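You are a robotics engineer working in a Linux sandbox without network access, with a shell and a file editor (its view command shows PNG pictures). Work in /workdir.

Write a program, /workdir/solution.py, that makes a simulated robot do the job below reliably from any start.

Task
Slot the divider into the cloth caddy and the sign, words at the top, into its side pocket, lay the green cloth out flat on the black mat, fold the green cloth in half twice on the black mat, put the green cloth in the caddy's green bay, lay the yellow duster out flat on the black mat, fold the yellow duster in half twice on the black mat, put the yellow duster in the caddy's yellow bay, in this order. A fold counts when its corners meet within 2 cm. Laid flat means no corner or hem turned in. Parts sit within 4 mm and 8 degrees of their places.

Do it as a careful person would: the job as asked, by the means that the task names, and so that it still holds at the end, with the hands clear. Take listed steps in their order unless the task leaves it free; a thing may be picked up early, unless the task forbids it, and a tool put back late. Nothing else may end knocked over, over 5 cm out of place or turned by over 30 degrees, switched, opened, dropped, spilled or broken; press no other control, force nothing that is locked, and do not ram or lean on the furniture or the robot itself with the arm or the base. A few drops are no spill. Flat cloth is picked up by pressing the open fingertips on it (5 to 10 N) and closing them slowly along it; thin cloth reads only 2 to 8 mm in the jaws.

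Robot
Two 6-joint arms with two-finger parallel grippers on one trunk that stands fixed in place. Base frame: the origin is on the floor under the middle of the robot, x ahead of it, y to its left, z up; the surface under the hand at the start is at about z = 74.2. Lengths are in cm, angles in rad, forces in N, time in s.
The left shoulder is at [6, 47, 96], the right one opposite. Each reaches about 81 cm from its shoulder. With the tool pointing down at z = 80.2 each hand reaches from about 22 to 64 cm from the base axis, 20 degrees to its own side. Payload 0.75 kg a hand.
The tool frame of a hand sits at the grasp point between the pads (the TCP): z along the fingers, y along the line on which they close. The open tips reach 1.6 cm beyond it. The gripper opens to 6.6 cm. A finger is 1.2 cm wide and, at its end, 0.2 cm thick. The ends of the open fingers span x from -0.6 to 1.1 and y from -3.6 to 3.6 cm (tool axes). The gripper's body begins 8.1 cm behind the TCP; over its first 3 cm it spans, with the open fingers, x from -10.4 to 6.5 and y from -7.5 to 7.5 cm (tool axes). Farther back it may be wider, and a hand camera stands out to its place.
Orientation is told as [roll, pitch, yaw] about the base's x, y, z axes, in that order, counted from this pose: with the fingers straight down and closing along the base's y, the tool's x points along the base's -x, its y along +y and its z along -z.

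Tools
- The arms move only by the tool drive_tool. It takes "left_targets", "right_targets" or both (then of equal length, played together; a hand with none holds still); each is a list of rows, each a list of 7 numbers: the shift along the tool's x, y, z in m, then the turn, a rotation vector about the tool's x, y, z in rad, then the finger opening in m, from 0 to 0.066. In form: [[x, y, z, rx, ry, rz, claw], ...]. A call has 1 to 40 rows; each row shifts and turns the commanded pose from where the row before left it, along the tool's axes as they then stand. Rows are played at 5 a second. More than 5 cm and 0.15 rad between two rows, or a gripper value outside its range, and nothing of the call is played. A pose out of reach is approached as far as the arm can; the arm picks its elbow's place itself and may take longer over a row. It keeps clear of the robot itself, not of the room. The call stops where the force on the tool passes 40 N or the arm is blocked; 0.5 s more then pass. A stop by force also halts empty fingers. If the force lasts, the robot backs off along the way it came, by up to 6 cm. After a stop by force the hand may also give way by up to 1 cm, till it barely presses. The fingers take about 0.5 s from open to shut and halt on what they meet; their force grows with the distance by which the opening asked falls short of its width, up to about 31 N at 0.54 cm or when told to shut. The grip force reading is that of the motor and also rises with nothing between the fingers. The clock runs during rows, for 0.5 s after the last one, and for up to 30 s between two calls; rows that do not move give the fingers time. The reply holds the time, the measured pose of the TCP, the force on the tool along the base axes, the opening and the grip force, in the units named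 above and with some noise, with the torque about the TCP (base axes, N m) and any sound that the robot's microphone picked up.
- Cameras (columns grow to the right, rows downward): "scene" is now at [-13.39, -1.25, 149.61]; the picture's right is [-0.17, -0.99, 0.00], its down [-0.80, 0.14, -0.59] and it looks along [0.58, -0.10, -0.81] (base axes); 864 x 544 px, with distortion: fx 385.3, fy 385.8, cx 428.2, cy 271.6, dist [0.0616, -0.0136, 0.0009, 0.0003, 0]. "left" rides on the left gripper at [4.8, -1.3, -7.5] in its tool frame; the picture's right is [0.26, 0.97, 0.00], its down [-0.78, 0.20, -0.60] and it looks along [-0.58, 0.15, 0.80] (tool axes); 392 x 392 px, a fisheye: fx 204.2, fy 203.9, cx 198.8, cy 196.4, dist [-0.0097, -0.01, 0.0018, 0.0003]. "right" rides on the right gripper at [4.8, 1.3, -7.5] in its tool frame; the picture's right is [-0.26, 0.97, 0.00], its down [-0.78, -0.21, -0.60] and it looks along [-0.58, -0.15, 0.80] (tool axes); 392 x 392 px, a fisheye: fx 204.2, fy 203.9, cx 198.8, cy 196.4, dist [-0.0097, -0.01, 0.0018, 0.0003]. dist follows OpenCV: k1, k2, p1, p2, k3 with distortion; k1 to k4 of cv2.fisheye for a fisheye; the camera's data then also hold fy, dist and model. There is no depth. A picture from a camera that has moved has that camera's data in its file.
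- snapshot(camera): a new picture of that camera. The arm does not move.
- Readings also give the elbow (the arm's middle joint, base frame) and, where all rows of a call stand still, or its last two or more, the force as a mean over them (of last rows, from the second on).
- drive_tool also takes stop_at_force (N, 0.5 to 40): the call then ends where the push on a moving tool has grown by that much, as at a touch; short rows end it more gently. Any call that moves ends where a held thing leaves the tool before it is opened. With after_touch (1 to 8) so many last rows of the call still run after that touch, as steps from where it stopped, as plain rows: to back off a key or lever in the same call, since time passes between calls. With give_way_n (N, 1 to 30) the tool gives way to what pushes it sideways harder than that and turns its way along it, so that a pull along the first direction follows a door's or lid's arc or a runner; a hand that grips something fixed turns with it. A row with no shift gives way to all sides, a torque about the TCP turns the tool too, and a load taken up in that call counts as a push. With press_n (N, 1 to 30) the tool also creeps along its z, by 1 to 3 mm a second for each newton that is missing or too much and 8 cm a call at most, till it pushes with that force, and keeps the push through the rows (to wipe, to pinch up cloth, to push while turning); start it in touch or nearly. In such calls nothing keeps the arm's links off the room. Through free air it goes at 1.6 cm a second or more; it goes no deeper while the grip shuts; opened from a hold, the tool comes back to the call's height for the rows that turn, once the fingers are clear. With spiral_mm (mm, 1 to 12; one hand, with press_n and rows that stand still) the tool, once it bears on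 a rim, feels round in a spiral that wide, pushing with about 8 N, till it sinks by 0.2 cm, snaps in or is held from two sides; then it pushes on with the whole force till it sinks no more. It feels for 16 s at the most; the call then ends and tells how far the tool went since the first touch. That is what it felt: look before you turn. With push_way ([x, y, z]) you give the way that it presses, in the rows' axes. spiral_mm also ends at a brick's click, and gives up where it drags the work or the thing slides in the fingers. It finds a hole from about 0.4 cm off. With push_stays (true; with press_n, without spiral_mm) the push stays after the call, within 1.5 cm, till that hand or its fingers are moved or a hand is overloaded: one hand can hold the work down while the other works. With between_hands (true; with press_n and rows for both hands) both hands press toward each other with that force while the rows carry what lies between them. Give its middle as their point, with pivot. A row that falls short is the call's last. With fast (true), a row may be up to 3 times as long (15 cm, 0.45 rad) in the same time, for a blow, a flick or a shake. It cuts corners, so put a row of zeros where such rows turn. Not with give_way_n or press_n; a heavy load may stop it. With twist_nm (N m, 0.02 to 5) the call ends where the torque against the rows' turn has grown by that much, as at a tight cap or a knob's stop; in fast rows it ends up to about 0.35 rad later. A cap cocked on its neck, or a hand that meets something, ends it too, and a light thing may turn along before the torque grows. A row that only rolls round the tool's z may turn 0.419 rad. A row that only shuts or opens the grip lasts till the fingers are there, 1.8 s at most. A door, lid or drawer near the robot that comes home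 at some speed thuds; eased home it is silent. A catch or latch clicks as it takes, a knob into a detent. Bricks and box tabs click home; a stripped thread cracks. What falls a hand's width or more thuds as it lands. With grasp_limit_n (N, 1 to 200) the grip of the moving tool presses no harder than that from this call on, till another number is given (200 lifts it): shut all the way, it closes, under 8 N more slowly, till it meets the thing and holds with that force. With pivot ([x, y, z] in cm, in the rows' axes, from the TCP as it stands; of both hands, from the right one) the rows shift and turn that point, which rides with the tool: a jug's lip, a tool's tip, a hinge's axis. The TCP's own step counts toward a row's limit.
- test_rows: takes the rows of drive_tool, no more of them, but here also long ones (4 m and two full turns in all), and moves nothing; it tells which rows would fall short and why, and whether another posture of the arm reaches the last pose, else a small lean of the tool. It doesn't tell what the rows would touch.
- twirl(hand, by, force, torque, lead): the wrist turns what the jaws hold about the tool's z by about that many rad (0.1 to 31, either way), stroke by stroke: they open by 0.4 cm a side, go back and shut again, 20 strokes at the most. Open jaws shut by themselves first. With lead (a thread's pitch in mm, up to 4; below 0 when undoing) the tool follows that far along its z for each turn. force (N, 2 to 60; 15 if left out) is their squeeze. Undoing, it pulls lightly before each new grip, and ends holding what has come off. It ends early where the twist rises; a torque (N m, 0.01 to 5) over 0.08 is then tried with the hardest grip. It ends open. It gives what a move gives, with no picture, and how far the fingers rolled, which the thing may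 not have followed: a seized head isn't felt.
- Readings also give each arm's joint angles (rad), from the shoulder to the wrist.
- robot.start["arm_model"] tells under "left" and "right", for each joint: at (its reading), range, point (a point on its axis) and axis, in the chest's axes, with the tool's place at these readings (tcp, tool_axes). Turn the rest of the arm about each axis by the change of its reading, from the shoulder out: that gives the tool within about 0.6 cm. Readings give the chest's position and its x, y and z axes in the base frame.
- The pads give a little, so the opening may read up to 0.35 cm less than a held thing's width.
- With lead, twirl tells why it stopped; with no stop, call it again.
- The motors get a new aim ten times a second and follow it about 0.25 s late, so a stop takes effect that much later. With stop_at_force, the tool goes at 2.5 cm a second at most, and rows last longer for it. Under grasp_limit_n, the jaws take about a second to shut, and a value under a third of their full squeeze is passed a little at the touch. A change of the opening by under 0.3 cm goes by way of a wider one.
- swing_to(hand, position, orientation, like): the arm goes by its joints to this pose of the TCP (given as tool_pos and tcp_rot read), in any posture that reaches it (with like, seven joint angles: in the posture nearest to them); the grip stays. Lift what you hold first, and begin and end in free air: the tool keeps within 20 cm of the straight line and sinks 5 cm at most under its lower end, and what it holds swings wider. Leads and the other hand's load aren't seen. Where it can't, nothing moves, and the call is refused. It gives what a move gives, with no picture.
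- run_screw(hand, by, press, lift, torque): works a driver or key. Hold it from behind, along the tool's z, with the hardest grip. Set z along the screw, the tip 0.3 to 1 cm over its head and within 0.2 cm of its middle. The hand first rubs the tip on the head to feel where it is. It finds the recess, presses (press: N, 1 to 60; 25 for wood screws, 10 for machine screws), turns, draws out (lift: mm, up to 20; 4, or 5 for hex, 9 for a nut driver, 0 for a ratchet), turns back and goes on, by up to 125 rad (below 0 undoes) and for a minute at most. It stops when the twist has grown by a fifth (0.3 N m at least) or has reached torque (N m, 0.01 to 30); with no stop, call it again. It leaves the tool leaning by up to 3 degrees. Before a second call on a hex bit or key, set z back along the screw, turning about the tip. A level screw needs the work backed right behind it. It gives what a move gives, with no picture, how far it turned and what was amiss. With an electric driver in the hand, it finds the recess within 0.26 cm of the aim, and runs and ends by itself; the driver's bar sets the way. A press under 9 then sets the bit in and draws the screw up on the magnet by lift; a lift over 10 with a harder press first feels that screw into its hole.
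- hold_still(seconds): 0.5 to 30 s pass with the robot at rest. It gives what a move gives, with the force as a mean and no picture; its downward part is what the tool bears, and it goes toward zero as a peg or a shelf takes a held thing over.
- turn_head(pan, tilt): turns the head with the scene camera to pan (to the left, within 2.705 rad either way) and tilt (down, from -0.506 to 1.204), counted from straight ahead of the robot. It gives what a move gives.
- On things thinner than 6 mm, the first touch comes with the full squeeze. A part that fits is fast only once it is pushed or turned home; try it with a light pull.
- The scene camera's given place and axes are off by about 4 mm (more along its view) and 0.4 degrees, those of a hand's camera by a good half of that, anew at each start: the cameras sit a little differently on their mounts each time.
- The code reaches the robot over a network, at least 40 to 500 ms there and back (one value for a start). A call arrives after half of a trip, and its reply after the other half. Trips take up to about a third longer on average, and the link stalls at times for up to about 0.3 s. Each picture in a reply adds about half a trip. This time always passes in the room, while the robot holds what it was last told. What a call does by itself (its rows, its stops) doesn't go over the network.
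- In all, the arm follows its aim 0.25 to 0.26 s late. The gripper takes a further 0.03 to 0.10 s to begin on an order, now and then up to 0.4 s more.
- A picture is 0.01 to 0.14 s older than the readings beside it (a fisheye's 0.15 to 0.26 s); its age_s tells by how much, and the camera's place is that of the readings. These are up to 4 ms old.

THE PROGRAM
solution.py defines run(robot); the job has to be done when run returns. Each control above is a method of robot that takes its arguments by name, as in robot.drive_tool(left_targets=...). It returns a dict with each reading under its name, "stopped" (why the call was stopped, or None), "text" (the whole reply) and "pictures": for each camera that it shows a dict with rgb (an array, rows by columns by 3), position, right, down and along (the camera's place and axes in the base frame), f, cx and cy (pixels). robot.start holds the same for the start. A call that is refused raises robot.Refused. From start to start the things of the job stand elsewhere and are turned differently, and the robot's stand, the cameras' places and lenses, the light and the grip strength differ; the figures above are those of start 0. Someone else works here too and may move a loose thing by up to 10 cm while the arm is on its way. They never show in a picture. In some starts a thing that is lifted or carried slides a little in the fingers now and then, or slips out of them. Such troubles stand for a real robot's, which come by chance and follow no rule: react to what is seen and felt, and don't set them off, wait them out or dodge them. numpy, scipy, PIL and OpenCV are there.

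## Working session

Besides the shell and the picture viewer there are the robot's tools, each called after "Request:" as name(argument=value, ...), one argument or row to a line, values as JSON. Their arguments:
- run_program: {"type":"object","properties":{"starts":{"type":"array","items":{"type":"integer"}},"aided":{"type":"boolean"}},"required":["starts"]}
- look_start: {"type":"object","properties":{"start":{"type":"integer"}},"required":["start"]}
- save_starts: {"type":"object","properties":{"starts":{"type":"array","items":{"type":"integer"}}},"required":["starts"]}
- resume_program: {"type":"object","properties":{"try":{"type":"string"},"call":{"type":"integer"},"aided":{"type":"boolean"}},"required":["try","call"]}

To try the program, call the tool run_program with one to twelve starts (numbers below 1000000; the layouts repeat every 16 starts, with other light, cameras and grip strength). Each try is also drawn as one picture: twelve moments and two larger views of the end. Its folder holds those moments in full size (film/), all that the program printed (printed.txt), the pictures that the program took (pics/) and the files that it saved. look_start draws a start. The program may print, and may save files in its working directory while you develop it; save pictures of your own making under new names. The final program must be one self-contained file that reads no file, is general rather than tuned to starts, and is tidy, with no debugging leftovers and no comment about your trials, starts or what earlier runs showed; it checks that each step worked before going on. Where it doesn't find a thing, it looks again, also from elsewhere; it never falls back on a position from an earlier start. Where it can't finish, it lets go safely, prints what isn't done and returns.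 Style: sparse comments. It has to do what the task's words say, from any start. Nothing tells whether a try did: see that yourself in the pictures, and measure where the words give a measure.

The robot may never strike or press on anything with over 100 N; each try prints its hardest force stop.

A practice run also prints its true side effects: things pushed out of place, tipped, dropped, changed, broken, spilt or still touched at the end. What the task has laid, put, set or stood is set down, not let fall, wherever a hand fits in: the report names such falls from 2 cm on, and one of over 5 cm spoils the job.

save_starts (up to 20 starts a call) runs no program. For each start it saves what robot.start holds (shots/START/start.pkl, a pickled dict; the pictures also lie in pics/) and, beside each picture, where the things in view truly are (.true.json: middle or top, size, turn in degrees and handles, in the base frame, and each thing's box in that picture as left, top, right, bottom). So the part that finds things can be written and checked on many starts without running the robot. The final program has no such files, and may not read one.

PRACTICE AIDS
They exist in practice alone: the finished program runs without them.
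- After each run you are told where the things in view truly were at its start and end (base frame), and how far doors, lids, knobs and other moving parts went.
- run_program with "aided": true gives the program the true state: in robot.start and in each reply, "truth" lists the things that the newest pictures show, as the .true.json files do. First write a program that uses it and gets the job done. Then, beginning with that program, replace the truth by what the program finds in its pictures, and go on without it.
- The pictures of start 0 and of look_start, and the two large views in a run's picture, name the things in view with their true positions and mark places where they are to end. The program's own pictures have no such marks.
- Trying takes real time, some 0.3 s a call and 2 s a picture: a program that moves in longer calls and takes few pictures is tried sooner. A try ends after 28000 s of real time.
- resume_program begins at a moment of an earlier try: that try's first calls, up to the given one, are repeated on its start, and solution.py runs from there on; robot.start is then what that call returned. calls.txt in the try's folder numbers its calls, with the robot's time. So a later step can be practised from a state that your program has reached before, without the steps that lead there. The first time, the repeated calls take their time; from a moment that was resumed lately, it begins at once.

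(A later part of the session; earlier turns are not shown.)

```bash
cd /workdir && python dev/x11.py 088 g; echo; python dev/x11.py 089 g; echo;  python dev/x11.py 089 y; for s in 100 102 104 106 108 110; do grep -E '^M g (f1|f2h|stow)' runs/088_start$s/log.txt | cut -c1-150 | sed 's/^M //'; done
```

```text
00 202 | tou a-1.7  0.5 r 0.3 -1.0 | nip a-1.8  0.5 r 0.7 -1.0 | lif a-1.9  0.5 r 0.7 -0.9 | han a-1.9  1.4 r 0.8 -1.9 | lai a-1.1  1.8 r-0.0 -1.5 | f2 a-1.1  1.7 r-0.2 -1.7 [0.91, 1.1] [0.74, 0.79]
00 538 | tou a 0.4 -1.0 r-0.8  0.5 | nip a 0.3 -0.5 r-1.2 -0.1 | lif a 0.8 -1.3 r-2.0 -1.5 | han a 0.8  1.1 r-1.8 -1.1 | lai a 1.0  0.6 r-2.2 -0.5 | f2 a 1.2  0.7 r-2.0 -0.4 [0.79, 0.95] [0.72, 0.73]
02 274 | tou a-0.7 -0.4 r-0.4  0.2 | nip a-0.8 -0.3 r-0.3 -0.0 | lif a-0.2  0.8 r-0.9 -1.0 | han a-0.2  0.8 r-0.9 -1.2 | lai a 0.4  1.1 r-1.4 -1.2 | f2 a 0.5  1.1 r-1.4 -0.8 [0.95, 1.06] [0.76, 0.87]
04 597 | tou a 2.3 -2.3 r-0.3 -0.3 | nip a 2.4 -2.4 r-0.6 -0.1 | lif a 2.4 -1.9 r 0.4 -0.6 | han a 2.3 -1.1 r 0.1 -1.2 | lai a 2.2 -1.8 r 0.4 -0.7 | f2 a 2.2 -1.7 r 0.6 -1.3 [0.93, 0.89] [0.44, 0.81]
06 206 | tou a-1.0 -1.8 r-1.1  0.6 | nip a-0.9 -2.2 r-1.2  1.0 | lif a-0.2 -2.3 r-1.7  0.8 | han a-0.5 -2.3 r-1.5  0.9 | lai a-0.8 -3.0 r-2.0  1.8 | f2 a-0.6 -2.9 r-2.1  1.1 [0.74, 1.01] [0.55, 0.94]
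06 363 | tou a-3.3  1.9 r-1.4  0.1 | nip a-3.7  2.2 r-0.7 -0.2 | lif a-5.6  2.2 r 0.5  0.4 | han a-5.5  2.0 r 0.5  0.4 | lai a-5.1  1.9 r 0.5  0.1 | f2 a-5.1  1.9 r 0.3  0.8 [0.78, 0.86] [0.62, 0.74]
08 327 | tou a-2.2  0.2 r 1.0 -1.4 | nip a-2.1  0.2 r 0.8 -1.5 | lif a-1.5  0.5 r-0.4 -2.3 | han a-1.4  0.7 r-0.2 -2.5 | lai a-1.1  0.4 r-0.5 -1.9 | f2 a-1.2  0.4 r-0.7 -1.7 [0.88, 1.24] [0.76, 0.8]
10 215 | tou a-2.5 -1.5 r 0.3 -0.4 | nip a-2.6 -1.7 r 0.7 -0.1 | lif a-2.2 -2.2 r 0.1  0.4 | han a-1.8 -2.4 r 0.1  0.6 | lai a-2.0 -2.8 r-0.5  1.1 | f2 a-2.0 -2.7 r-0.6  0.6 [0.75, 0.93] [0.6, 0.78]

13 168 | tou a 0.6  0.3 r-0.6  0.2 | nip a 0.7  0.4 r-0.6 -0.3 | lif a 1.3  1.4 r-1.6 -1.4 | han a 1.7  1.5 r-1.8 -1.2 | lai a 1.8  1.3 r-2.1 -1.3 | f2 a 1.9  1.5 r-2.1 -1.2 [0.79, 0.96] [0.66, 0.89]
13 592 | tou a 0.3  0.6 r-0.2 -0.3 | nip a 0.3  0.5 r-0.2 -0.3 | lif a 0.3  0.9 r-0.9 -0.3 | han a 0.4  2.0 r-1.0 -0.9 | lai a 0.6  2.0 r-1.2 -1.3 | f2 a 0.6  2.0 r-1.2 -1.4 [0.92, 1.02] [0.79, 0.76]
14 262 | tou a-1.1  0.6 r 0.6 -0.6 | nip a-1.1  0.6 r 0.6 -0.7 | lif a-1.1  1.1 r 0.2 -2.3 | han a-1.0  1.0 r 0.0 -2.2 | lai a-0.2  0.8 r-0.8 -1.4 | f2 a-0.1  1.0 r-1.0 -1.3 [0.87, 0.84] [0.7, 0.73]
14 396 | tou a 0.3  0.3 r-0.2 -0.2 | nip a 0.3  0.5 r-0.1 -0.5 | lif a 0.9  1.0 r-0.8 -1.6 | han a 0.6  2.2 r-0.8 -2.3 | lai a 0.7  2.7 r-1.0 -2.2 | f2 a 0.8  3.0 r-1.0 -2.0 [0.87, 0.98] [0.62, 0.81]
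15 202 | tou a 0.2  0.4 r-0.1 -0.2 | nip a 0.2  0.5 r-0.2 -0.3 | lif a 0.8  0.3 r-1.2 -0.7 | han a 1.2  1.3 r-1.5 -1.4 | lai a 1.6  1.6 r-2.0 -1.2 | f2 a 1.6  1.7 r-1.9 -1.1 [0.85, 0.92] [0.71, 0.85]
16 178 | tou a 0.8  0.1 r-0.2 -0.4 | nip a 0.6  0.1 r-0.4 -0.3 | lif a 1.0  0.8 r-1.2 -1.9 | han a 1.1  0.9 r-1.3 -2.1 | lai a 1.9  1.0 r-1.6 -1.6 | f2 a 2.1  1.1 r-1.6 -1.5 [0.87, 0.87] [0.69, 0.76]
16 322 | tou a 0.4  0.4 r 0.0 -0.5 | nip a 0.4  0.5 r 0.1 -1.1 | lif a 0.9  1.8 r-1.0 -2.7 | han a 0.4  2.1 r-0.9 -2.4 | lai a 0.7  2.7 r-1.1 -2.6 | f2 a 0.9  3.0 r-1.2 -2.7 [0.85, 0.87] [0.67, 0.76]
17 174 | tou a 0.5  0.4 r-0.2  0.1 | nip a 0.6  0.4 r-0.7 -0.0 | lif a 1.0  0.4 r-1.6 -0.4 | han a 1.0  0.7 r-1.6 -0.7 | lai a 1.3  0.4 r-1.8 -0.2 | f2 a 1.3  0.4 r-1.8 -0.2 [1.22, 0.79] [0.86, 0.72]
18 160 | tou a 0.3  0.5 r-0.3  0.3 | nip a 0.4  0.5 r-0.4 -0.1 | lif a 0.8  1.0 r-1.7 -1.1 | han a 1.1  1.4 r-1.7 -1.1 | lai a 1.3  1.8 r-2.1 -1.2 | f2 a 1.5  1.7 r-2.0 -0.8 [1.01, 1.01] [0.66, 0.81]
18 443 | tou a-1.6  0.6 r 0.5 -0.6 | nip a-1.7  0.7 r 0.7 -1.0 | lif a-0.3  1.1 r-0.8 -2.0 | han a-0.3  1.7 r-0.6 -1.8 | lai a 0.1  1.9 r-1.2 -1.8 | f2 a 0.2  2.0 r-1.3 -1.6 [1.01, 1.03] [0.77, 0.79]
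19 300 | tou a-0.2  0.4 r-0.0 -0.5 | nip a-0.2  0.7 r-0.0 -0.7 | lif a 0.0  2.1 r-1.1 -2.1 | han a 0.3  2.7 r-1.2 -2.4 | lai a 0.8  3.1 r-1.3 -2.4 | f2 a 0.9  3.2 r-1.3 -2.1 [0.84, 0.8] [0.68, 0.7]
20 443 | tou a 0.3  0.4 r-0.1 -0.4 | nip a 0.4  0.4 r-0.1 -0.4 | lif a 1.9  1.2 r-1.9 -1.8 | han a 2.2  2.2 r-1.8 -2.4 | lai a 2.4  1.6 r-2.0 -1.4 | f2 a 2.5  1.5 r-1.9 -1.2 [0.84, 0.99] [0.73, 0.85]
21 258 | tou a 0.9  0.6 r-0.5 -0.1 | nip a 0.6  0.6 r-0.5 -0.0 | lif a 0.4  0.8 r-0.9 -0.9 | han a 0.0  1.0 r-1.0 -1.0 | lai a 0.6  1.1 r-1.4 -0.5 | f2 a 0.7  1.1 r-1.5 -0.8 [0.84, 0.87] [0.74, 0.78]
21 528 | tou a 0.8  0.2 r-0.4  0.1 | nip a 0.7  0.2 r-0.6  0.2 | lif a 1.1  0.6 r-1.6 -0.8 | han a 1.4  0.3 r-1.8 -1.0 | lai a 2.0  0.5 r-2.3 -0.6 | f2 a 2.2  0.6 r-2.2 -0.5 [0.87, 0.87] [0.74, 0.74]
22 209 | tou a 0.5 -0.3 r-0.6  0.5 | nip a 0.7  0.1 r-0.8  0.1 | lif a 0.7  0.7 r-2.0 -1.2 | han a 0.8  1.3 r-2.4 -1.5 | lai a 1.6  1.4 r-2.8 -1.2 | f2 a 1.8  1.5 r-2.6 -1.1 [0.95, 1.06] [0.76, 0.76]
22 587 | tou a 0.3  0.2 r-0.2 -0.0 | nip a 0.2  0.3 r-0.2 -0.4 | lif a 0.6  1.6 r-0.6 -1.9 | han a 1.6  2.0 r-1.3 -2.0 | lai a 1.3  1.9 r-1.6 -1.5 | f2 a 1.3  2.0 r-1.7 -1.6 [0.92, 0.87] [0.76, 0.76]

13 405 | tou a 1.1  2.2 r 0.3  0.1 | nip a 1.2  2.2 r 0.1 -0.1 | lif a 0.8  2.5 r 0.8  0.4 | han a 0.6  2.3 r 0.8  0.4 | lai a 0.1  2.5 r 1.0  0.1 | f2 a 0.1  2.5 r 1.1  0.2 [0.76, 0.63] [0.3, 0.49]
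15 515 | tou a 0.4 -1.0 r-0.8  0.7 | nip a 0.2 -0.4 r-0.8 -0.3 | lif a 1.4  2.6 r-2.2 -1.6 | han a 1.2  2.9 r-2.0 -1.8 | lai a 1.3  2.4 r-2.1 -1.9 | f2 a 1.5  2.3 r-2.0 -1.6 [0.34, 0.41] [0.31, 0.37]
17 405 | tou a-0.5 -0.1 r-0.5  0.2 | nip a-0.1  0.0 r-1.4 -0.1 | lif a 1.7  0.7 r-2.9 -0.3 | han a 1.7  1.0 r-3.0 -0.2 | lai a 1.7  0.2 r-3.4  0.1 | f2 a 1.8  0.2 r-3.1  0.2 [0.32, 0.32] [0.32, 0.29]
17 612 | tou a 0.1  1.2 r 1.3 -1.6 | nip a 0.2  1.0 r 0.6 -1.6 | lif a 1.0  0.9 r 0.4 -1.7 | han a 1.0  1.3 r 0.6 -2.0 | lai a 0.7  0.8 r 0.2 -1.5 | f2 a 0.7  0.9 r 0.2 -1.4 [0.4, 1.04] [0.36, 0.76]
18 303 | tou a-0.5 -0.0 r 0.5  1.2 | nip a-0.3  0.1 r 0.5  1.0 | lif a 0.5 -0.4 r-0.6  2.0 | han a 0.5 -0.9 r-0.4  2.2 | lai a 0.8 -0.4 r-0.6  1.7 | f2 a 0.8 -0.6 r-0.6  1.6 [0.81, 0.81] [0.33, 0.64]
19 487 | tou a-0.1  0.0 r-0.3  0.3 | nip a 0.0  1.0 r-1.2 -1.1 | lif a 1.6  0.9 r-3.5 -0.5 | han a 0.4  0.7 r-2.8 -0.9 | lai a 0.9  1.4 r-3.3 -0.9 | f2 a 1.4  1.5 r-3.2 -1.1 [0.36, 0.84] [0.32, 0.8]
21 398 | tou a 1.1 -0.7 r-0.4 -1.0 | nip a 1.5 -0.7 r-1.7 -0.9 | lif a 2.7 -0.7 r-2.2 -1.2 | han a 2.4 -0.4 r-1.9 -1.4 | lai a 2.3 -0.2 r-1.7 -1.1 | f2 a 2.5 -0.2 r-1.4 -1.2 [0.43, 0.4] [0.4, 0.37]
22 395 | tou a-0.8  2.7 r 1.2 -1.2 | nip a-0.8  3.4 r 1.2 -2.2 | lif a 0.2  3.1 r-0.1 -1.3 | han a 0.3  3.4 r-0.2 -1.6 | lai a 0.3  4.2 r-0.1 -1.9 | f2 a 0.2  4.1 r-0.1 -1.5 [0.25, 0.34] [0.25, 0.31]
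g f1 187 t410 WORST 1.8 [1.7 0.5 0.1] [-0.4  0.8  0.8] box [15.8 28.3] at [-16.6   1.7]
g f2h 220 t478 XY 2.4 3d 2.5 [-0.2  1.1  0.2] [-0.4 -0.6  1.2] [1.3 1.1 1.8] box [14.8 15. ] at [-16.9   5.7]
g stow 238 t512 XY 3.2 3d 3.4 [-1.2 -0.4  0.4] [-1.6 -2.8  1.2] [-0.1 -1.7  1.9] box [15.5 16.2] at [-7.6  5.6]
g f1 523 t1187 WORST 1.2 [-0.3 -0.8  0.4] [ 1.  -0.4  0.6] box [15.  28.6] at [-16.9   1.6]
g f2h 554 t1251 XY 2.8 3d 2.8 [2.  1.2 0.6] [-0.1 -0.6  0.8] [0.3 0.1 1.4] box [15. 15.] at [-16.8   6.1]
g stow 572 t1285 XY 3.9 3d 3.9 [ 0.  -0.2  0.6] [3.1 2.2 0.6] [0.1 0.  1.2] box [15.8 16.6] at [-7.3  5.5]
g f1 260 t510 WORST 1.2 [ 1.  -0.2  0.6] [ 0.4 -0.2  0.7] box [15.3 28.9] at [-16.5   3.2]
g f2h 290 t565 XY 3.3 3d 3.6 [-1.4 -0.5  0.2] [-0.1  0.9  0.8] [0.7 2.  1.8] box [15.2 16. ] at [-16.7   6.3]
g stow 309 t596 XY 3.1 3d 4.2 [-0.7  0.2  2.9] [-0.1  1.   3.5] [-0.7 -2.   3.6] box [15.2 15.8] at [-8.4  5.4]
g f1 414 t822 WORST 2.6 [ 1.7 -0.3  0.9] [ 2.4 -0.4  0.8] box [16.5 28.5] at [-17.2   3.4]
g f1 583 t1195 WORST 2.4 [1.9 0.2 0.2] [2.3 0.4 0.6] box [16.8 29. ] at [-16.5   3.6]
g f1 276 t453 WORST 4.8 [ 0.7 -1.5  0.6] [ 4.7 -1.1  0.3] box [16.4 28.9] at [-16.5  -2. ]
g f1 464 t803 WORST 25.7 [25.5 -1.8  0.5] [-25.6   1.7   0.2] box [27.5 28.1] at [-4.1  1.5]
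g f1 498 t868 WORST 2.8 [2.5 0.  1.3] [2.4 0.2 0.7] box [16.3 28.2] at [-17.8  -2.5]
g f1 586 t1041 WORST 2.4 [-2.3 -0.3  0. ] [2.2 0.4 0.9] box [16.  28.1] at [-17.   -2.2]
g f2h 613 t1084 XY 3.2 3d 3.8 [-0.6  2.2  0. ] [1.  2.5 0.6] [2.3 0.8 2.1] box [15.5 15.8] at [-15.7   3.2]
g stow 631 t1109 XY 3.4 3d 4.0 [-1.2  2.   0. ] [0.6 1.9 0.7] [ 1.5 -0.1  2.1] box [15.5 15.7] at [-5.8  6.1]
g f1 191 t346 WORST 2.2 [ 1.2 -1.   1.1] [ 1.7 -0.6  1.3] box [15.9 28.7] at [-16.7   3. ]
g f2h 222 t400 XY 5.5 3d 5.7 [-2.1  0.6  0.4] [-3.1 -0.6  0.6] [-4.2 -3.5  1.6] box [15.9 16.1] at [-15.7   6.2]
g f2h 240 t426 XY 5.5 3d 5.8 [-2.1  0.7  0.4] [-3.2 -0.5  0.6] [-4.3 -3.5  1.6] box [15.8 16. ] at [-15.4   6.9]
g f2h 257 t451 XY 5.5 3d 5.8 [-3.4 -0.8  0.4] [-2.2  0.6  0.4] [-4.3 -3.5  1.6] box [15.6 16. ] at [-15.3   7.1]
g f1 351 t657 WORST 3.7 [ 3.2 -1.5  1.1] [-1.9 -0.1  0. ] box [16.2 28.3] at [-16.5   2.9]
g f2h 379 t705 XY 5.1 3d 5.1 [0.3 5.1 0.2] [-0.8  4.1  1.4] [0.  2.2 1.9] box [14.5 15.7] at [-15.3   6.6]
g stow 396 t732 XY 5.5 3d 5.8 [-0.8  5.4  2.1] [-0.1  1.7  3.5] [-0.6  3.9  4.3] box [14.6 17.3] at [-8.3  4.6]
g f1 494 t934 WORST 2.7 [1.3 1.2 0.8] [ 2.6 -0.2  0.6] box [16.7 28.4] at [-16.6   2.8]
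g f1 611 t1160 WORST 3.9 [ 3.7 -1.1  0.5] [2.5 0.2 0.9] box [16.1 28.3] at [-18.1   2.6]
g f1 202 t344 WORST 2.3 [ 2.  -0.6  0.4] [2.  0.  1.1] box [17.  28.1] at [-17.3   2. ]
g f1 314 t568 WORST 2.6 [2.2 1.  0.9] [-0.1  1.3  1. ] box [15.9 28.8] at [-17.3   1.9]
g f2h 343 t613 XY 4.2 3d 4.4 [-0.1  3.5  0.2] [-0.7  1.2  0.2] [1.6 3.9 1.2] box [15.1 16.5] at [-16.9   7.6]
g stow 361 t639 XY 5.0 3d 5.3 [-0.6  1.2  0.2] [-0.6  2.7  0.8] [3.7 3.4 1.8] box [15.9 16.9] at [-6.   6.1]
g f1 534 t996 WORST 2.5 [-2.1 -0.1  0. ] [2.5 0.  0.5] box [16.4 28.3] at [-17.4   1.7]
g f1 604 t1143 WORST 2.7 [ 2.  -0.3  0.6] [2.5 0.  1. ] box [16.7 28.3] at [-17.6   1.3]
g f1 203 t360 WORST 2.5 [2.4 0.2 0.5] [1.4 0.5 1.4] box [15.7 28.1] at [-17.1   1.9]
g f2h 233 t415 XY 4.4 3d 4.9 [-0.6  2.   0.4] [0.2 0.3 1.1] [-0.4 -2.4  2.5] box [14.2 16.7] at [-16.1   5.5]
g stow 251 t441 XY 16.4 3d 16.4 [1.2 1.1 0. ] [-9.3 -9.3  0.6] [ -9.1 -11.6   1.1] box [17.2 21.5] at [-3.8  9.1]
g f1 356 t648 WORST 2.7 [2.5 0.3 1. ] [1.8 0.8 1.2] box [16.5 28.1] at [-17.2   1.9]
g f1 512 t985 WORST 2.6 [2.1 0.  0.4] [2.5 0.6 0.6] box [16.4 28. ] at [-17.2   2. ]
g f1 599 t1167 WORST 2.7 [ 2.5 -0.1  1.1] [ 2.2 -0.1  0.7] box [16.6 28. ] at [-17.1   2.1]
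```

```bash
cd /workdir && ls dev/old dev/old/* | head -100; ls runs | cut -c1-3 | uniq -c | awk '{printf "%s:%s ",$2,$1}'; ls dev/*.md dev/*.txt 2>/dev/null
```

```text
dev/old/a_geom.py
dev/old/b_edges.py
dev/old/c_arm.py
dev/old/d_world.py
dev/old/e_plates.py
dev/old/f_outline.py
dev/old/g_hands.py
dev/old/g_hands2.py
dev/old/h_spread.py
dev/old/h_spread2.py
dev/old/i_fold.py
dev/old/i_fold2.py

dev/old:
a_geom.py
b_edges.py
c_arm.py
d_world.py
e_plates.py
f_outline.py
g_hands.py
g_hands2.py
h_spread.py
h_spread2.py
i_fold.py
i_fold2.py
src_0024
src_0110
src_0415
src_0440
src_0630
src_0740

dev/old/src_0024:
a_geom.py
b_edges.py
c_arm.py
d_world.py
e_plates.py
f_outline.py
g_hands.py
h_spread.py
i_fold.py

dev/old/src_0110:
a_geom.py
b_edges.py
c_arm.py
d_world.py
e_plates.py
f_outline.py
g_hands.py
h_spread.py
i_fold.py

dev/old/src_0415:
a_geom.py
b_edges.py
c_arm.py
d_world.py
e_plates.py
f_outline.py
g_hands.py
h_spread.py
i_fold.py

dev/old/src_0440:
a_geom.py
b_edges.py
c_arm.py
d_world.py
e_plates.py
f_outline.py
g_hands.py
h_spread.py
i_fold.py

dev/old/src_0630:
a_geom.py
b_edges.py
c_arm.py
d_world.py
e_plates.py
f_outline.py
g_hands.py
h_spread.py
i_fold.py

dev/old/src_0740:
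a_geom.py
b_edges.py
c_arm.py
d_world.py
e_plates.py
f_outline.py
g_hands.py
h_spread.py
i_fold.py
002:1 003:1 004:4 005:2 006:2 007:6 008:2 009:3 010:1 011:1 012:1 013:1 014:1 015:1 016:1 017:1 018:6 019:1 020:1 021:1 022:1 023:12 024:10 025:10 026:1 027:1 028:1 029:1 030:1 031:1 032:1 033:1 034:12 035:1 036:12 037:1 038:1 039:1 040:1 041:1 042:1 043:1 044:1 045:1 046:1 047:1 048:1 049:1 050:12 051:1 052:1 053:1 054:1 055:1 056:1 057:1 058:1 059:1 060:1 061:1 062:1 063:1 064:1 065:1 066:1 067:1 068:1 069:1 070:1 071:1 072:1 073:1 074:1 075:1 076:1 077:1 078:1 079:1 080:1 081:1 082:1 083:1 084:1 085:1 086:12 087:1 088:12 089:12 dev/queue.txt
dev/resume.txt
```

```bash
cd /workdir && cat dev/old/i_fold.py; echo ------------; cat dev/old/i_fold2.py; ls -la dev/old/*.py; ls -ld runs/0{23,24,25,34,36,50,86}_start* | awk '{print $8,$9}' | awk '{a[substr($2,6,3)]=$1} END{for(k in a) print k,a[k]}' | sort
```

```text
class Folder:
    """Folds a flat cloth towards the robot, then across, and lays it in its bay."""

    def __init__(self, spreader):
        self.spreader, self.hands, self.world, self.rig = spreader, spreader.hands, spreader.world, spreader.rig
        self.colour, self.side = spreader.colour, spreader.side

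    def targets(self, expected):
        """The outline while the cloth is held, and its corners near the expected places."""
        outline = self.hands.outline(self.colour)
        corners = [outline and outline.corner_near(xy, 4.0) for xy in expected]
        P('   targets',expected,[c and c.xy for c in corners])
        return outline, corners if all(corners) else None

    def arc(self, arm, end, facing, height):
        """The way of a held hem over the cloth, ending above end."""
        here = arm.goal
        forward = unit(end - here.tip[:2])
        cant = -0.45 * np.sign(forward @ left_of(heading(facing)))
        turning = wrap(facing - here.facing)
        return [arm.reaching(at(here.tip[:2] + (end - here.tip[:2]) * share, SURFACE + z), here.facing + turning * share, 0.1,
                             cant * tilt, grip=0.0, slack=1.0)
                for share, z, tilt in ((0.25, 0.85 * height, 0.2), (0.55, height, 0.6), (0.8, 0.75 * height, 0.9), (0.97, 3.5, 1))]

    def lay_down(self, ends, height):
        rig = self.rig
        poses = {arm: tips_at(at(end, SURFACE + height), arm.goal.axes, 0.0) for arm, end in ends.items()}
        rig.move(poses, 6, rest=1)
        rig.settle(*poses, within=0.12, rounds=3, weights=(1, 1, 0.5))
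        P('   laid',[(a.pose.tip-p.tip,a.width) for a,p in poses.items()])
        self.release(poses)

    def release(self, poses, opening=3.0):
        """Opens the hands without lowering a fingertip and draws them back along the fingers."""
        paths = {}
        for arm, pose in poses.items():
            opened = pose.raised(0.15 + abs(pose.axes[2, 1]) * opening / 2, opening)
            paths[arm] = [opened, opened.shifted(-3 * pose.axes[:, 2]), opened.shifted(-4 * pose.axes[:, 2] + 2.5 * UP, opening + 1.5)]
        self.rig.move(paths, 8, grip_speed=4)
        self.hands.held.clear()

    def fold_towards(self, outline, corners):
        hands, rig = self.hands, self.rig
        near_right, far_right, far_left, near_left = corners
        pinches = self.spreader.hem_pinches(outline, far_right, far_left)
        if not pinches or not hands.take(pinches, outline, self.colour):
            return False
        drag = -2.0 * pinches[0].inward
        outline, targets = self.targets([near_left.xy + drag, near_right.xy + drag])
        if not targets:
            return False
        across = unit(targets[0].xy - targets[1].xy)
        forward, ends, paths = left_of(across), {}, {}
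        for pinch, source, target in zip(pinches, (far_left, far_right), targets):
            arm, hem = pinch.arm, unit(far_left.xy - far_right.xy)
            spot = pinch.spot - source.xy
            ends[arm] = target.xy + across * (spot @ hem) - forward * (spot @ left_of(hem))
            paths[arm] = self.arc(arm, ends[arm], wrap(angle_of(across) + angle_of(hem) - pinch.pose.facing), 8.5)
        rig.move(paths, 12, rest=1)
        if not hands.still_held():
            return False
        for arm, target in zip(rig.arms, targets):
            shift = hands.locate(arm, outline, self.colour, target.xy)
            ends[arm] = ends[arm] + (0 if shift is None else shift)
        self.lay_down(ends, 1.1)
        for a in rig.arms: DBG_hand(self,a,'f1'+a.name)
        return True

    def box(self, outline):
        """The corners nearest to those of the outline's bounding box, anticlockwise from the near right one."""
        points = cv2.boxPoints(cv2.minAreaRect(outline.points.astype(np.float32)))
        corners = [outline.corner_near(p, 4.0) for p in sorted(points, key=lambda p: angle_of(p - outline.centre))]
        return corners if all(corners) else None

    def fold_across(self, outline):
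        hands, rig = self.hands, self.rig
        corners = self.box(outline)
        if not corners:
            return False
        for arm in sorted(rig.arms, key=lambda a: -a.side * outline.centre[1]):
            source, target = ([c.xy for c in pair] for pair in (corners[:2], corners[:1:-1])[::-int(arm.side)])
            hem = unit(source[1] - source[0])
            pinches = hands.pinches(arm, outline, source[0], hem, -arm.side * left_of(hem), (X.off,), (0,), X.bite, X.bite + 1.8, 0.5)
            if pinches:
                break
        else:
            return False
        pinch = pinches[0]
        if not hands.take([pinch], outline, self.colour):
            return False
        spot = pinch.spot - source[0]
        pull = 0.0
        while pull < 6 and not arm.reaches(tips_at(at(target[0] + X.off * hem - (4 + pull) * pinch.inward, SURFACE + 3), hand_axes(0, 0.1, 0.2 * arm.side)), slack=1):
            pull += 1.0
        if pull:
            rig.move({arm: arm.goal.shifted(at(-pull * pinch.inward, 0.0))}, 6)
        outline, targets = self.targets([xy - (1.2 + pull) * pinch.inward for xy in target])
        if not targets:
            return False
        edge = unit(targets[1].xy - targets[0].xy)
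        forward = -arm.side * left_of(edge)
        end = targets[0].xy + edge * (spot @ hem) - forward * (spot @ pinch.inward)
        P('   pull',pull,'end',end,spot)
        rig.move({arm: self.arc(arm, end, wrap(angle_of(edge) + angle_of(hem) - pinch.pose.facing), X.h)}, 12, rest=1)
        if not hands.still_held():
            return False
        view = self.world.close_up(arm, learn=False)
        DBG_aim(view,end,outline,0*end); P('   own',view.fitted,view.tool.twist_to(arm.pose)[:3])
        self.lay_down({arm: end + view.tool.twist_to(arm.pose)[:2]}, 1.6)
        DBG_hand(self,arm,'f2'+arm.name)
        return -int(arm.side)

    def stow(self, outline, side):
        """side is 1 if the loose corners lie on the left."""
        hands, rig, arm = self.hands, self.rig, self.rig.right
        corners = self.box(outline)
        if not corners:
            return False
        a, b = [corners[3].xy, corners[0].xy][::side]
        hem = unit(b - a)
        pinches = hands.pinches(arm, outline, a, hem, side * left_of(hem), (X.soff,), (0,), X.sbite, X.sbite + 1.8, X.step)
        if not pinches or not hands.take(pinches[:1], outline, self.colour):
            return False
        pinch, here = pinches[0], arm.goal
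        bay = self.world.caddy @ Pose([BAY_OFFSET[self.colour], 0, TRAY_FLOOR])
        facing = wrap(pinch.pose.facing + bay.yaw - np.pi / 2 - angle_of(pinch.inward))
        length = self.side / 2 - X.sbite - 0.1
        aside = side * (norm(b - a) / 2 - X.soff)
        lift = [arm.reaching(here.tip + at(pinch.inward * d, z), here.facing, 0.1, grip=0.0) for d, z in ((3, 6), (7, 12), (8, 18))]
        way = [arm.reaching(bay @ [aside, y - self.side / 4 - 0.6, z], facing, 0.1, grip=0.0)
               for y, z in ((1.0, 21), (0.5, length + 2.5), (0.4 * length, 0.85 * length), (0.8 * length, 0.5 * length), (length, 1.6))]
        rig.move({arm: lift + way[:1]}, 12, rest=3)
        DBG_state(self,'hang')
        if not hands.still_held():
            return False
        rig.move({arm: way[1:]}, 8, rest=1)
        DBG_hand(self,arm,'in')
        self.release({arm: arm.goal})
        DBG_hand(self,arm,'stow')
        return True
------------


class Folder:
    """Folds by pinching along the middle: the halves hang together and are drawn down onto the mat."""

    def __init__(self, spreader, thickness):
        self.spreader, self.hands, self.world, self.rig = spreader, spreader.hands, spreader.world, spreader.rig
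        self.colour, self.side, self.thickness = spreader.colour, spreader.side, thickness
        self.spine = heading(0.0)

    def box(self, outline):
        """The outline's four corners, anticlockwise, beginning with the two that end the last fold's spine."""
        points = cv2.boxPoints(cv2.minAreaRect(outline.points.astype(np.float32)))
        points = sorted(points, key=lambda p: wrap(angle_of(p - outline.centre) - angle_of(self.spine) - np.pi / 2))
        corners = [outline.corner_near(p, 2.0) for p in points]
        return np.array([p if c is None else c.xy for p, c in zip(points, corners)])

    def release(self, arms, opening=2.4):
        """Opens the hands without moving the finger under the spine, and draws them back along the fingers."""
        paths = {}
        for arm in arms:
            here = arm.goal
            opened = here.shifted(here.axes[:, 1] * np.sign(here.axes[2, 1]) * opening / 2, opening)
            paths[arm] = [opened, opened.shifted(-3 * here.axes[:, 2]), opened.shifted(-4 * here.axes[:, 2] + 3 * UP, opening + 1.5)]
        self.hands.held.clear()
        self.rig.move(paths, 8, grip_speed=4)

    def middle_pinches(self, corners, inset=2.2):
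        near_right, far_right, far_left, near_left = corners
        left, right = (near_left + far_left) / 2, (near_right + far_right) / 2
        along = unit(left - right)
        return self.hands.together(*(self.hands.ridge_pinches(arm, at(end - arm.side * inset * along, SURFACE), -arm.side * along, 16)
                                     for arm, end in zip(self.rig.arms, (left, right))))

    def fold_once(self, outline, corners):
        hands, spreader, length = self.hands, self.spreader, self.side / 2 - 1.5
        pinches = self.middle_pinches(corners)
        span = norm(pinches[0].pose.tip - pinches[1].pose.tip) - 0.3
        hands.take(pinches, outline, self.colour, 0.1)
        DBG_note(self, 'nip1')
        facings = hands.hang(np.array([spreader.near + 6, spreader.middle, SURFACE + length + 3]), span)
        way = hands.over_edge(length, spreader.near + length + 4, 1.3)
        pairs = [hands.pair(np.array([x, spreader.middle, z]), span, facings, cant=0.45 * cant) for x, z, cant in way]
        hands.both(pairs[:1], 12, rest=3)
        hands.both(pairs[1:], 10, rest=1)
        DBG_note(self, 'laid1')
        self.release(self.rig.arms)
        self.spine = heading(0.0)

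    def lift(self, arm, height):
        here = arm.goal
        return [arm.reaching(at(here.tip, SURFACE + z), here.facing, 0.1, grip=0.0) for z in (6, height)]

    def fold_again(self, outline):
        hands, arm, length = self.hands, self.rig.right, self.side / 2 - 1.5
        corners = self.box(outline)
        spine, hem = corners[:2].mean(0), corners[2:].mean(0)
        along = unit(left_of(corners[3] - corners[2] + corners[0] - corners[1]))
        along *= np.sign(along @ (spine - hem))
        pinches = hands.ridge_pinches(arm, at((spine + hem) / 2 - X.aside * along, SURFACE + self.thickness), along, 16)
        if not pinches:
            raise Mishap("the cloth is out of reach")
        hands.take(pinches[:1], outline, self.colour, 0.1)
        DBG_note(self, 'nip2')
        y = self.world.mat.pos[1]
        if X.edge:
            self.spine, facing = heading(0.0), np.pi / 2
            way = [([x, np.clip(-7, y - 9, y), z], cant) for x, z, cant in hands.over_edge(length, self.spreader.near + length + 4, 1.3 + 2 * self.thickness)]
        else:
            self.spine, facing = heading(-np.pi / 2), 0.0
            way = [([38, min(y + 12, 8.5) - s, SURFACE + z], cant) for s, z, cant in (
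                (0, length + 3, 1), (0.5, length + 0.7, 1), (5.5, 0.8 * length, 1), (10, 0.5 * length, 1), (length + 1.5, 0.25 * length + 0.7, 1),
                (length + 4, 1.3 + 2 * self.thickness, 1))]
        path = [arm.reaching(np.array(tip), facing, 0.1, cant_towards(-self.spine, facing, 0.45 * cant), 0.0) for tip, cant in way]
        hands.carry({arm: self.lift(arm, length + 3) + path[:1]}, 12, rest=3)
        DBG_note(self, 'hang2')
        hands.carry({arm: path[1:]}, 10, rest=1)
        DBG_note(self, 'laid2')
        self.release([arm])

    def take_spine(self, outline, arm, bite=2.0, opening=3.6):
        """One fingertip comes down on the spine while the other slides in under it."""
        hands, corners = self.hands, self.box(outline)
        middle, along = corners[:2].mean(0), unit(corners[1] - corners[0])
        inward = left_of(along)
        for cant in (0.38, 0.28, 0.18):
            tip = at(middle + inward * (bite - opening / 2 * np.cos(cant)), SURFACE + opening / 2 * np.sin(cant) + 0.1)
            options = [option for yaw in (angle_of(along), angle_of(-along))
                       for option in islice(hands.fitting(arm, tip, yaw, opening, cant_towards(inward, yaw, cant)), 1)]
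            if options:
                break
        else:
            raise Mishap("the cloth is out of reach")
        pinch = Pinch(arm, min(options, key=lambda o: o[0])[1], middle, 12)
        hands.reach_for([pinch], outline, self.colour, 0.15)
        DBG_shot(self, arm, 're1')
        start = pinch.pose.raised(-0.4)
        closed = start.shifted(at(inward * np.cos(cant), -np.sin(cant)) * opening / 2, 0.0)
        stopped = self.rig.move({arm: closed}, 4, grip_speed=2.5, rest=2)
        DBG_shot(self, arm, 're2')
        hands.grasped([pinch], stopped)
        return np.sign(inward @ left_of(heading(pinch.pose.facing)))

    def stow(self, outline):
        """Draws the cloth by its spine over the caddy's rim into the bay."""
        hands, arm, length = self.hands, self.rig.right, self.side / 2 - 1
        side = self.take_spine(outline, arm)
        bay = self.world.bay(self.colour)
        facing, height = bay.yaw + (side < 0) * np.pi, 1.3 + 2 * self.thickness
        path = [arm.reaching(bay @ [0, y, z], facing, 0.1, side * cant, 0.0) for y, z, cant in (
            (13.5, length + 2.5, 0.2), (12, length + 1, 0.3), (5, 0.75 * length, 0.3), (-2.5, 5, 0.3), (-6.1, height + 0.5, 0.25), (-6.1, height, 0.25))]
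        hands.carry({arm: self.lift(arm, length + 3) + path[:1]}, 12, rest=3)
        DBG_note(self, 'hang3')
        P('   room', [round(hands.room(arm, p), 1) for p in path])
        hands.carry({arm: path[1:]}, 8, rest=1)
        DBG_note(self, 'laid3')
        self.release([arm])
-rw-r--r-- 1 agent agent  3610 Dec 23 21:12 dev/old/a_geom.py
-rw-r--r-- 1 agent agent  6674 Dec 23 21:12 dev/old/b_edges.py
-rw-r--r-- 1 agent agent 15019 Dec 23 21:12 dev/old/c_arm.py
-rw-r--r-- 1 agent agent 11043 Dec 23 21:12 dev/old/d_world.py
-rw-r--r-- 1 agent agent 16556 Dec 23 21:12 dev/old/e_plates.py
-rw-r--r-- 1 agent agent  4504 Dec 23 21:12 dev/old/f_outline.py
-rw-r--r-- 1 agent agent  8237 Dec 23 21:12 dev/old/g_hands.py
-rw-r--r-- 1 agent agent 14374 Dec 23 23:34 dev/old/g_hands2.py
-rw-r--r-- 1 agent agent  8913 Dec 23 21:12 dev/old/h_spread.py
-rw-r--r-- 1 agent agent  9765 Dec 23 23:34 dev/old/h_spread2.py
-rw-r--r-- 1 agent agent  7423 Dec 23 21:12 dev/old/i_fold.py
-rw-r--r-- 1 agent agent  6664 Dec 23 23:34 dev/old/i_fold2.py
023 19:27
024 19:36
025 19:58
034 22:09
036 23:48
050 01:21
086 05:40
```

```bash
cd /workdir && for r in 026 027 028 029 030 031 032 033 035 037 038 039 040 041 042 043 044 045 046 047 048 049; do for d in runs/${r}_*; do echo "== $d $(stat -c %y $d | cut -c12-16)"; grep -hE '^M|FOLD|fold' $d/log.txt | cut -c1-140 | head -6; done; done
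```

```text
== runs/026_start48 20:22
== runs/027_start48 20:25
== runs/028_start48 20:28
== runs/029_start48 20:34
== runs/030_start48 20:39
== runs/031_start48 20:44
== runs/032_start34 20:55
M g flat 142 t257 open 0.99 sides [26.7 26.6 27.7 26.9] zmax 0.9 box [28.  28.3] at [-2.8 -3.1]
M g f1 160 t282 top-bottom [ 5.2 -2.   0.1] [-1.   0.3  0.5] worst 5.6 box None at [-9.1 -4.3]
M g f1 164 t289 top-bottom [ 5.5 -1.8  0.1] [-0.9  0.3  0.5] worst 5.8 box [15.7 28.2] at [-9.3 -4.3]
M g f2 180 t313 xy 4.2 3d 5.1 [-0.3  1.6  0.2] [-0.9 -0.7  0.3] [-3.6  2.1  3.1] box None at [-11.8   0.8]
M g f2 184 t321 xy 4.1 3d 5.0 [-0.2  1.6  0.2] [-0.8 -0.7  0.3] [-3.5  2.2  3.1] box [15.2 15.4] at [-11.8   0.9]
M g stow 196 t341 xy 2.9 3d 3.8 [-0.3 -1.4  0.5] [0.7 1.2 1.2] [-2.2  0.7  3.1] box None at [-6.3  6.3]
== runs/033_start34 21:01
M g f1 178 t306 top-bottom [ 5.4 -2.   0. ] [-1.   0.3  0.5] worst 5.8 box None at [-9. -4.]
M g f1 182 t314 top-bottom [ 5.5 -1.9  0.2] [-0.8  0.3  0.5] worst 5.8 box [16.  28.4] at [-9.1 -4.1]
M g f2 199 t338 xy 4.0 3d 4.6 [-1.1 -0.8  0.3] [-0.2  1.4  0.3] [-3.1  2.6  2.3] box None at [-12.5   1.5]
M g f2 203 t346 xy 4.1 3d 4.6 [-1.1 -0.8  0.3] [-0.2  1.4  0.3] [-3.1  2.7  2.3] box [15.  16.3] at [-12.5   1.5]
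M g stow 215 t370 xy 5.0 3d 6.3 [1.9 3.8 3.2] [0.9 4.9 4.3] [-1.5  3.4  4.8] box None at [-6.8  8. ]
M g stow 219 t377 xy 5.0 3d 6.3 [1.8 3.8 3.2] [1.  4.9 4.3] [-1.5  3.4  4.8] box None at [-6.8  8. ]
== runs/035_start60 22:36
== runs/037_start62 00:04
== runs/038_start62 00:08
== runs/039_start68 00:15
M VARIANT 036_start68 200 opening=5.5 force=24
M g f1 201 t326 WORST 0.8 [-0.3 -0.3  0.7] [-0.2 -0.1  0.6] box [15.2 28.1] at [-16.   -1.6]
M   nip2 24 5.5 [0.97, 1.2] left [0.59, 0.07] None
M   lifted [0.9, 0.8]
M   hung [0.88, 0.75]
M g f2 222 t367 XY 3.9 3d 4.0 [-1.8 -0.8  0.6] [-2.9 -2.6  0.7] [-1.6 -0.9  1.2] box [15.3 16.2] at [-16.5   9.2]
== runs/040_start68 00:17
M VARIANT 036_start68 200 opening=4.5 force=24 twice=1
M g f1 201 t326 WORST 0.8 [-0.3 -0.3  0.7] [-0.2 -0.1  0.6] box [15.2 28.1] at [-16.   -1.6]
M   first [0.97, 1.2]
M   nip2 24 4.5 [1.05, 1.15] left [0.59, 0.07] None
M   lifted [0.93, 0.95]
M   hung [0.8, 0.75]
== runs/041_start68 00:30
M VARIANT 036_start68 200 opening=5.5 bias=0.7
M g f1 201 t326 WORST 0.8 [-0.3 -0.3  0.7] [-0.2 -0.1  0.6] box [15.2 28.1] at [-16.   -1.6]
    f.fold_again(o)
  File "solution.py", line 1816, in fold_again
== runs/042_start68 00:30
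M VARIANT 036_start68 200 opening=5.5 bias=0.7 limit=5
M g f1 201 t326 WORST 0.8 [-0.3 -0.3  0.7] [-0.2 -0.1  0.6] box [15.2 28.1] at [-16.   -1.6]
    f.fold_again(o)
  File "solution.py", line 1816, in fold_again
== runs/043_start68 00:31
M VARIANT 036_start68 200 opening=6.4 bias=0.7 inset=1.2
M g f1 201 t326 WORST 0.8 [-0.3 -0.3  0.7] [-0.2 -0.1  0.6] box [15.2 28.1] at [-16.   -1.6]
    f.fold_again(o)
  File "solution.py", line 1816, in fold_again
== runs/044_start68 00:31
M VARIANT 036_start68 200 opening=4.4 bias=0.7 inset=3.0
M g f1 201 t326 WORST 0.8 [-0.3 -0.3  0.7] [-0.2 -0.1  0.6] box [15.2 28.1] at [-16.   -1.6]
    f.fold_again(o)
  File "solution.py", line 1816, in fold_again
== runs/045_start68 00:33
M VARIANT 036_start68 200 slack=-0.5 opening=5.5 bias=0.7
M g f1 201 t326 WORST 0.8 [-0.3 -0.3  0.7] [-0.2 -0.1  0.6] box [15.2 28.1] at [-16.   -1.6]
M   nip2 24 5.5 [1.15, 1.05] left [0.59, 0.07] None
M   lifted [0.85, 0.9]
M   hung [0.8, 0.8]
M g f2 220 t365 XY 2.9 3d 2.9 [-1.7 -0.9  0.9] [-0.2  0.1  1.1] [0.7 0.7 1.5] box [14.9 17. ] at [-16.8   9. ]
== runs/046_start68 00:34
M VARIANT 036_start68 200 slack=-0.5 opening=5.5 bias=0.7 limit=5
M g f1 201 t326 WORST 0.8 [-0.3 -0.3  0.7] [-0.2 -0.1  0.6] box [15.2 28.1] at [-16.   -1.6]
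M   nip2 24 5.5 [5.15, 5.12] left [0.59, 0.07] None
    f.fold_again(o)
  File "solution.py", line 1826, in fold_again
== runs/047_start68 00:36
M VARIANT 036_start68 200 slack=-0.5 opening=6.4 bias=0.7 inset=1.2
M g f1 201 t326 WORST 0.8 [-0.3 -0.3  0.7] [-0.2 -0.1  0.6] box [15.2 28.1] at [-16.   -1.6]
M   nip2 24 6.4 [0.9, 1.0] left [0.52, 0.0] None
M   lifted [0.82, 0.9]
M   hung [0.8, 0.85]
M g f2 220 t363 XY 2.7 3d 2.8 [-1.3 -0.5  1. ] [ 0.9 -0.4  1.2] [1.3 0.3 1.5] box [14.8 16.5] at [-16.    9.2]
== runs/048_start68 00:43
M VARIANT 036_start68 200 slack=-0.5
M g f1 201 t326 WORST 0.8 [-0.3 -0.3  0.7] [-0.2 -0.1  0.6] box [15.2 28.1] at [-16.   -1.6]
M   lifted [0.8, 0.85]
M   hung [0.7, 0.85]
M g f2 223 t367 XY 2.4 3d 2.6 [-2.  -1.   0.4] [-2.1 -1.2  1. ] [-1.8 -0.6  1.4] box [14.8 15.6] at [-15.8   7.8]
== runs/049_start60 00:56
M VARIANT 034_start60 329 slack=-0.5
M y f1 330 t632 WORST 1.9 [-0.3  1.1  0.9] [-0.5  1.8  0.4] box [14.2 28. ] at [-13.2   2.9]
    f.fold_again(o)
  File "solution.py", line 1834, in fold_again
```

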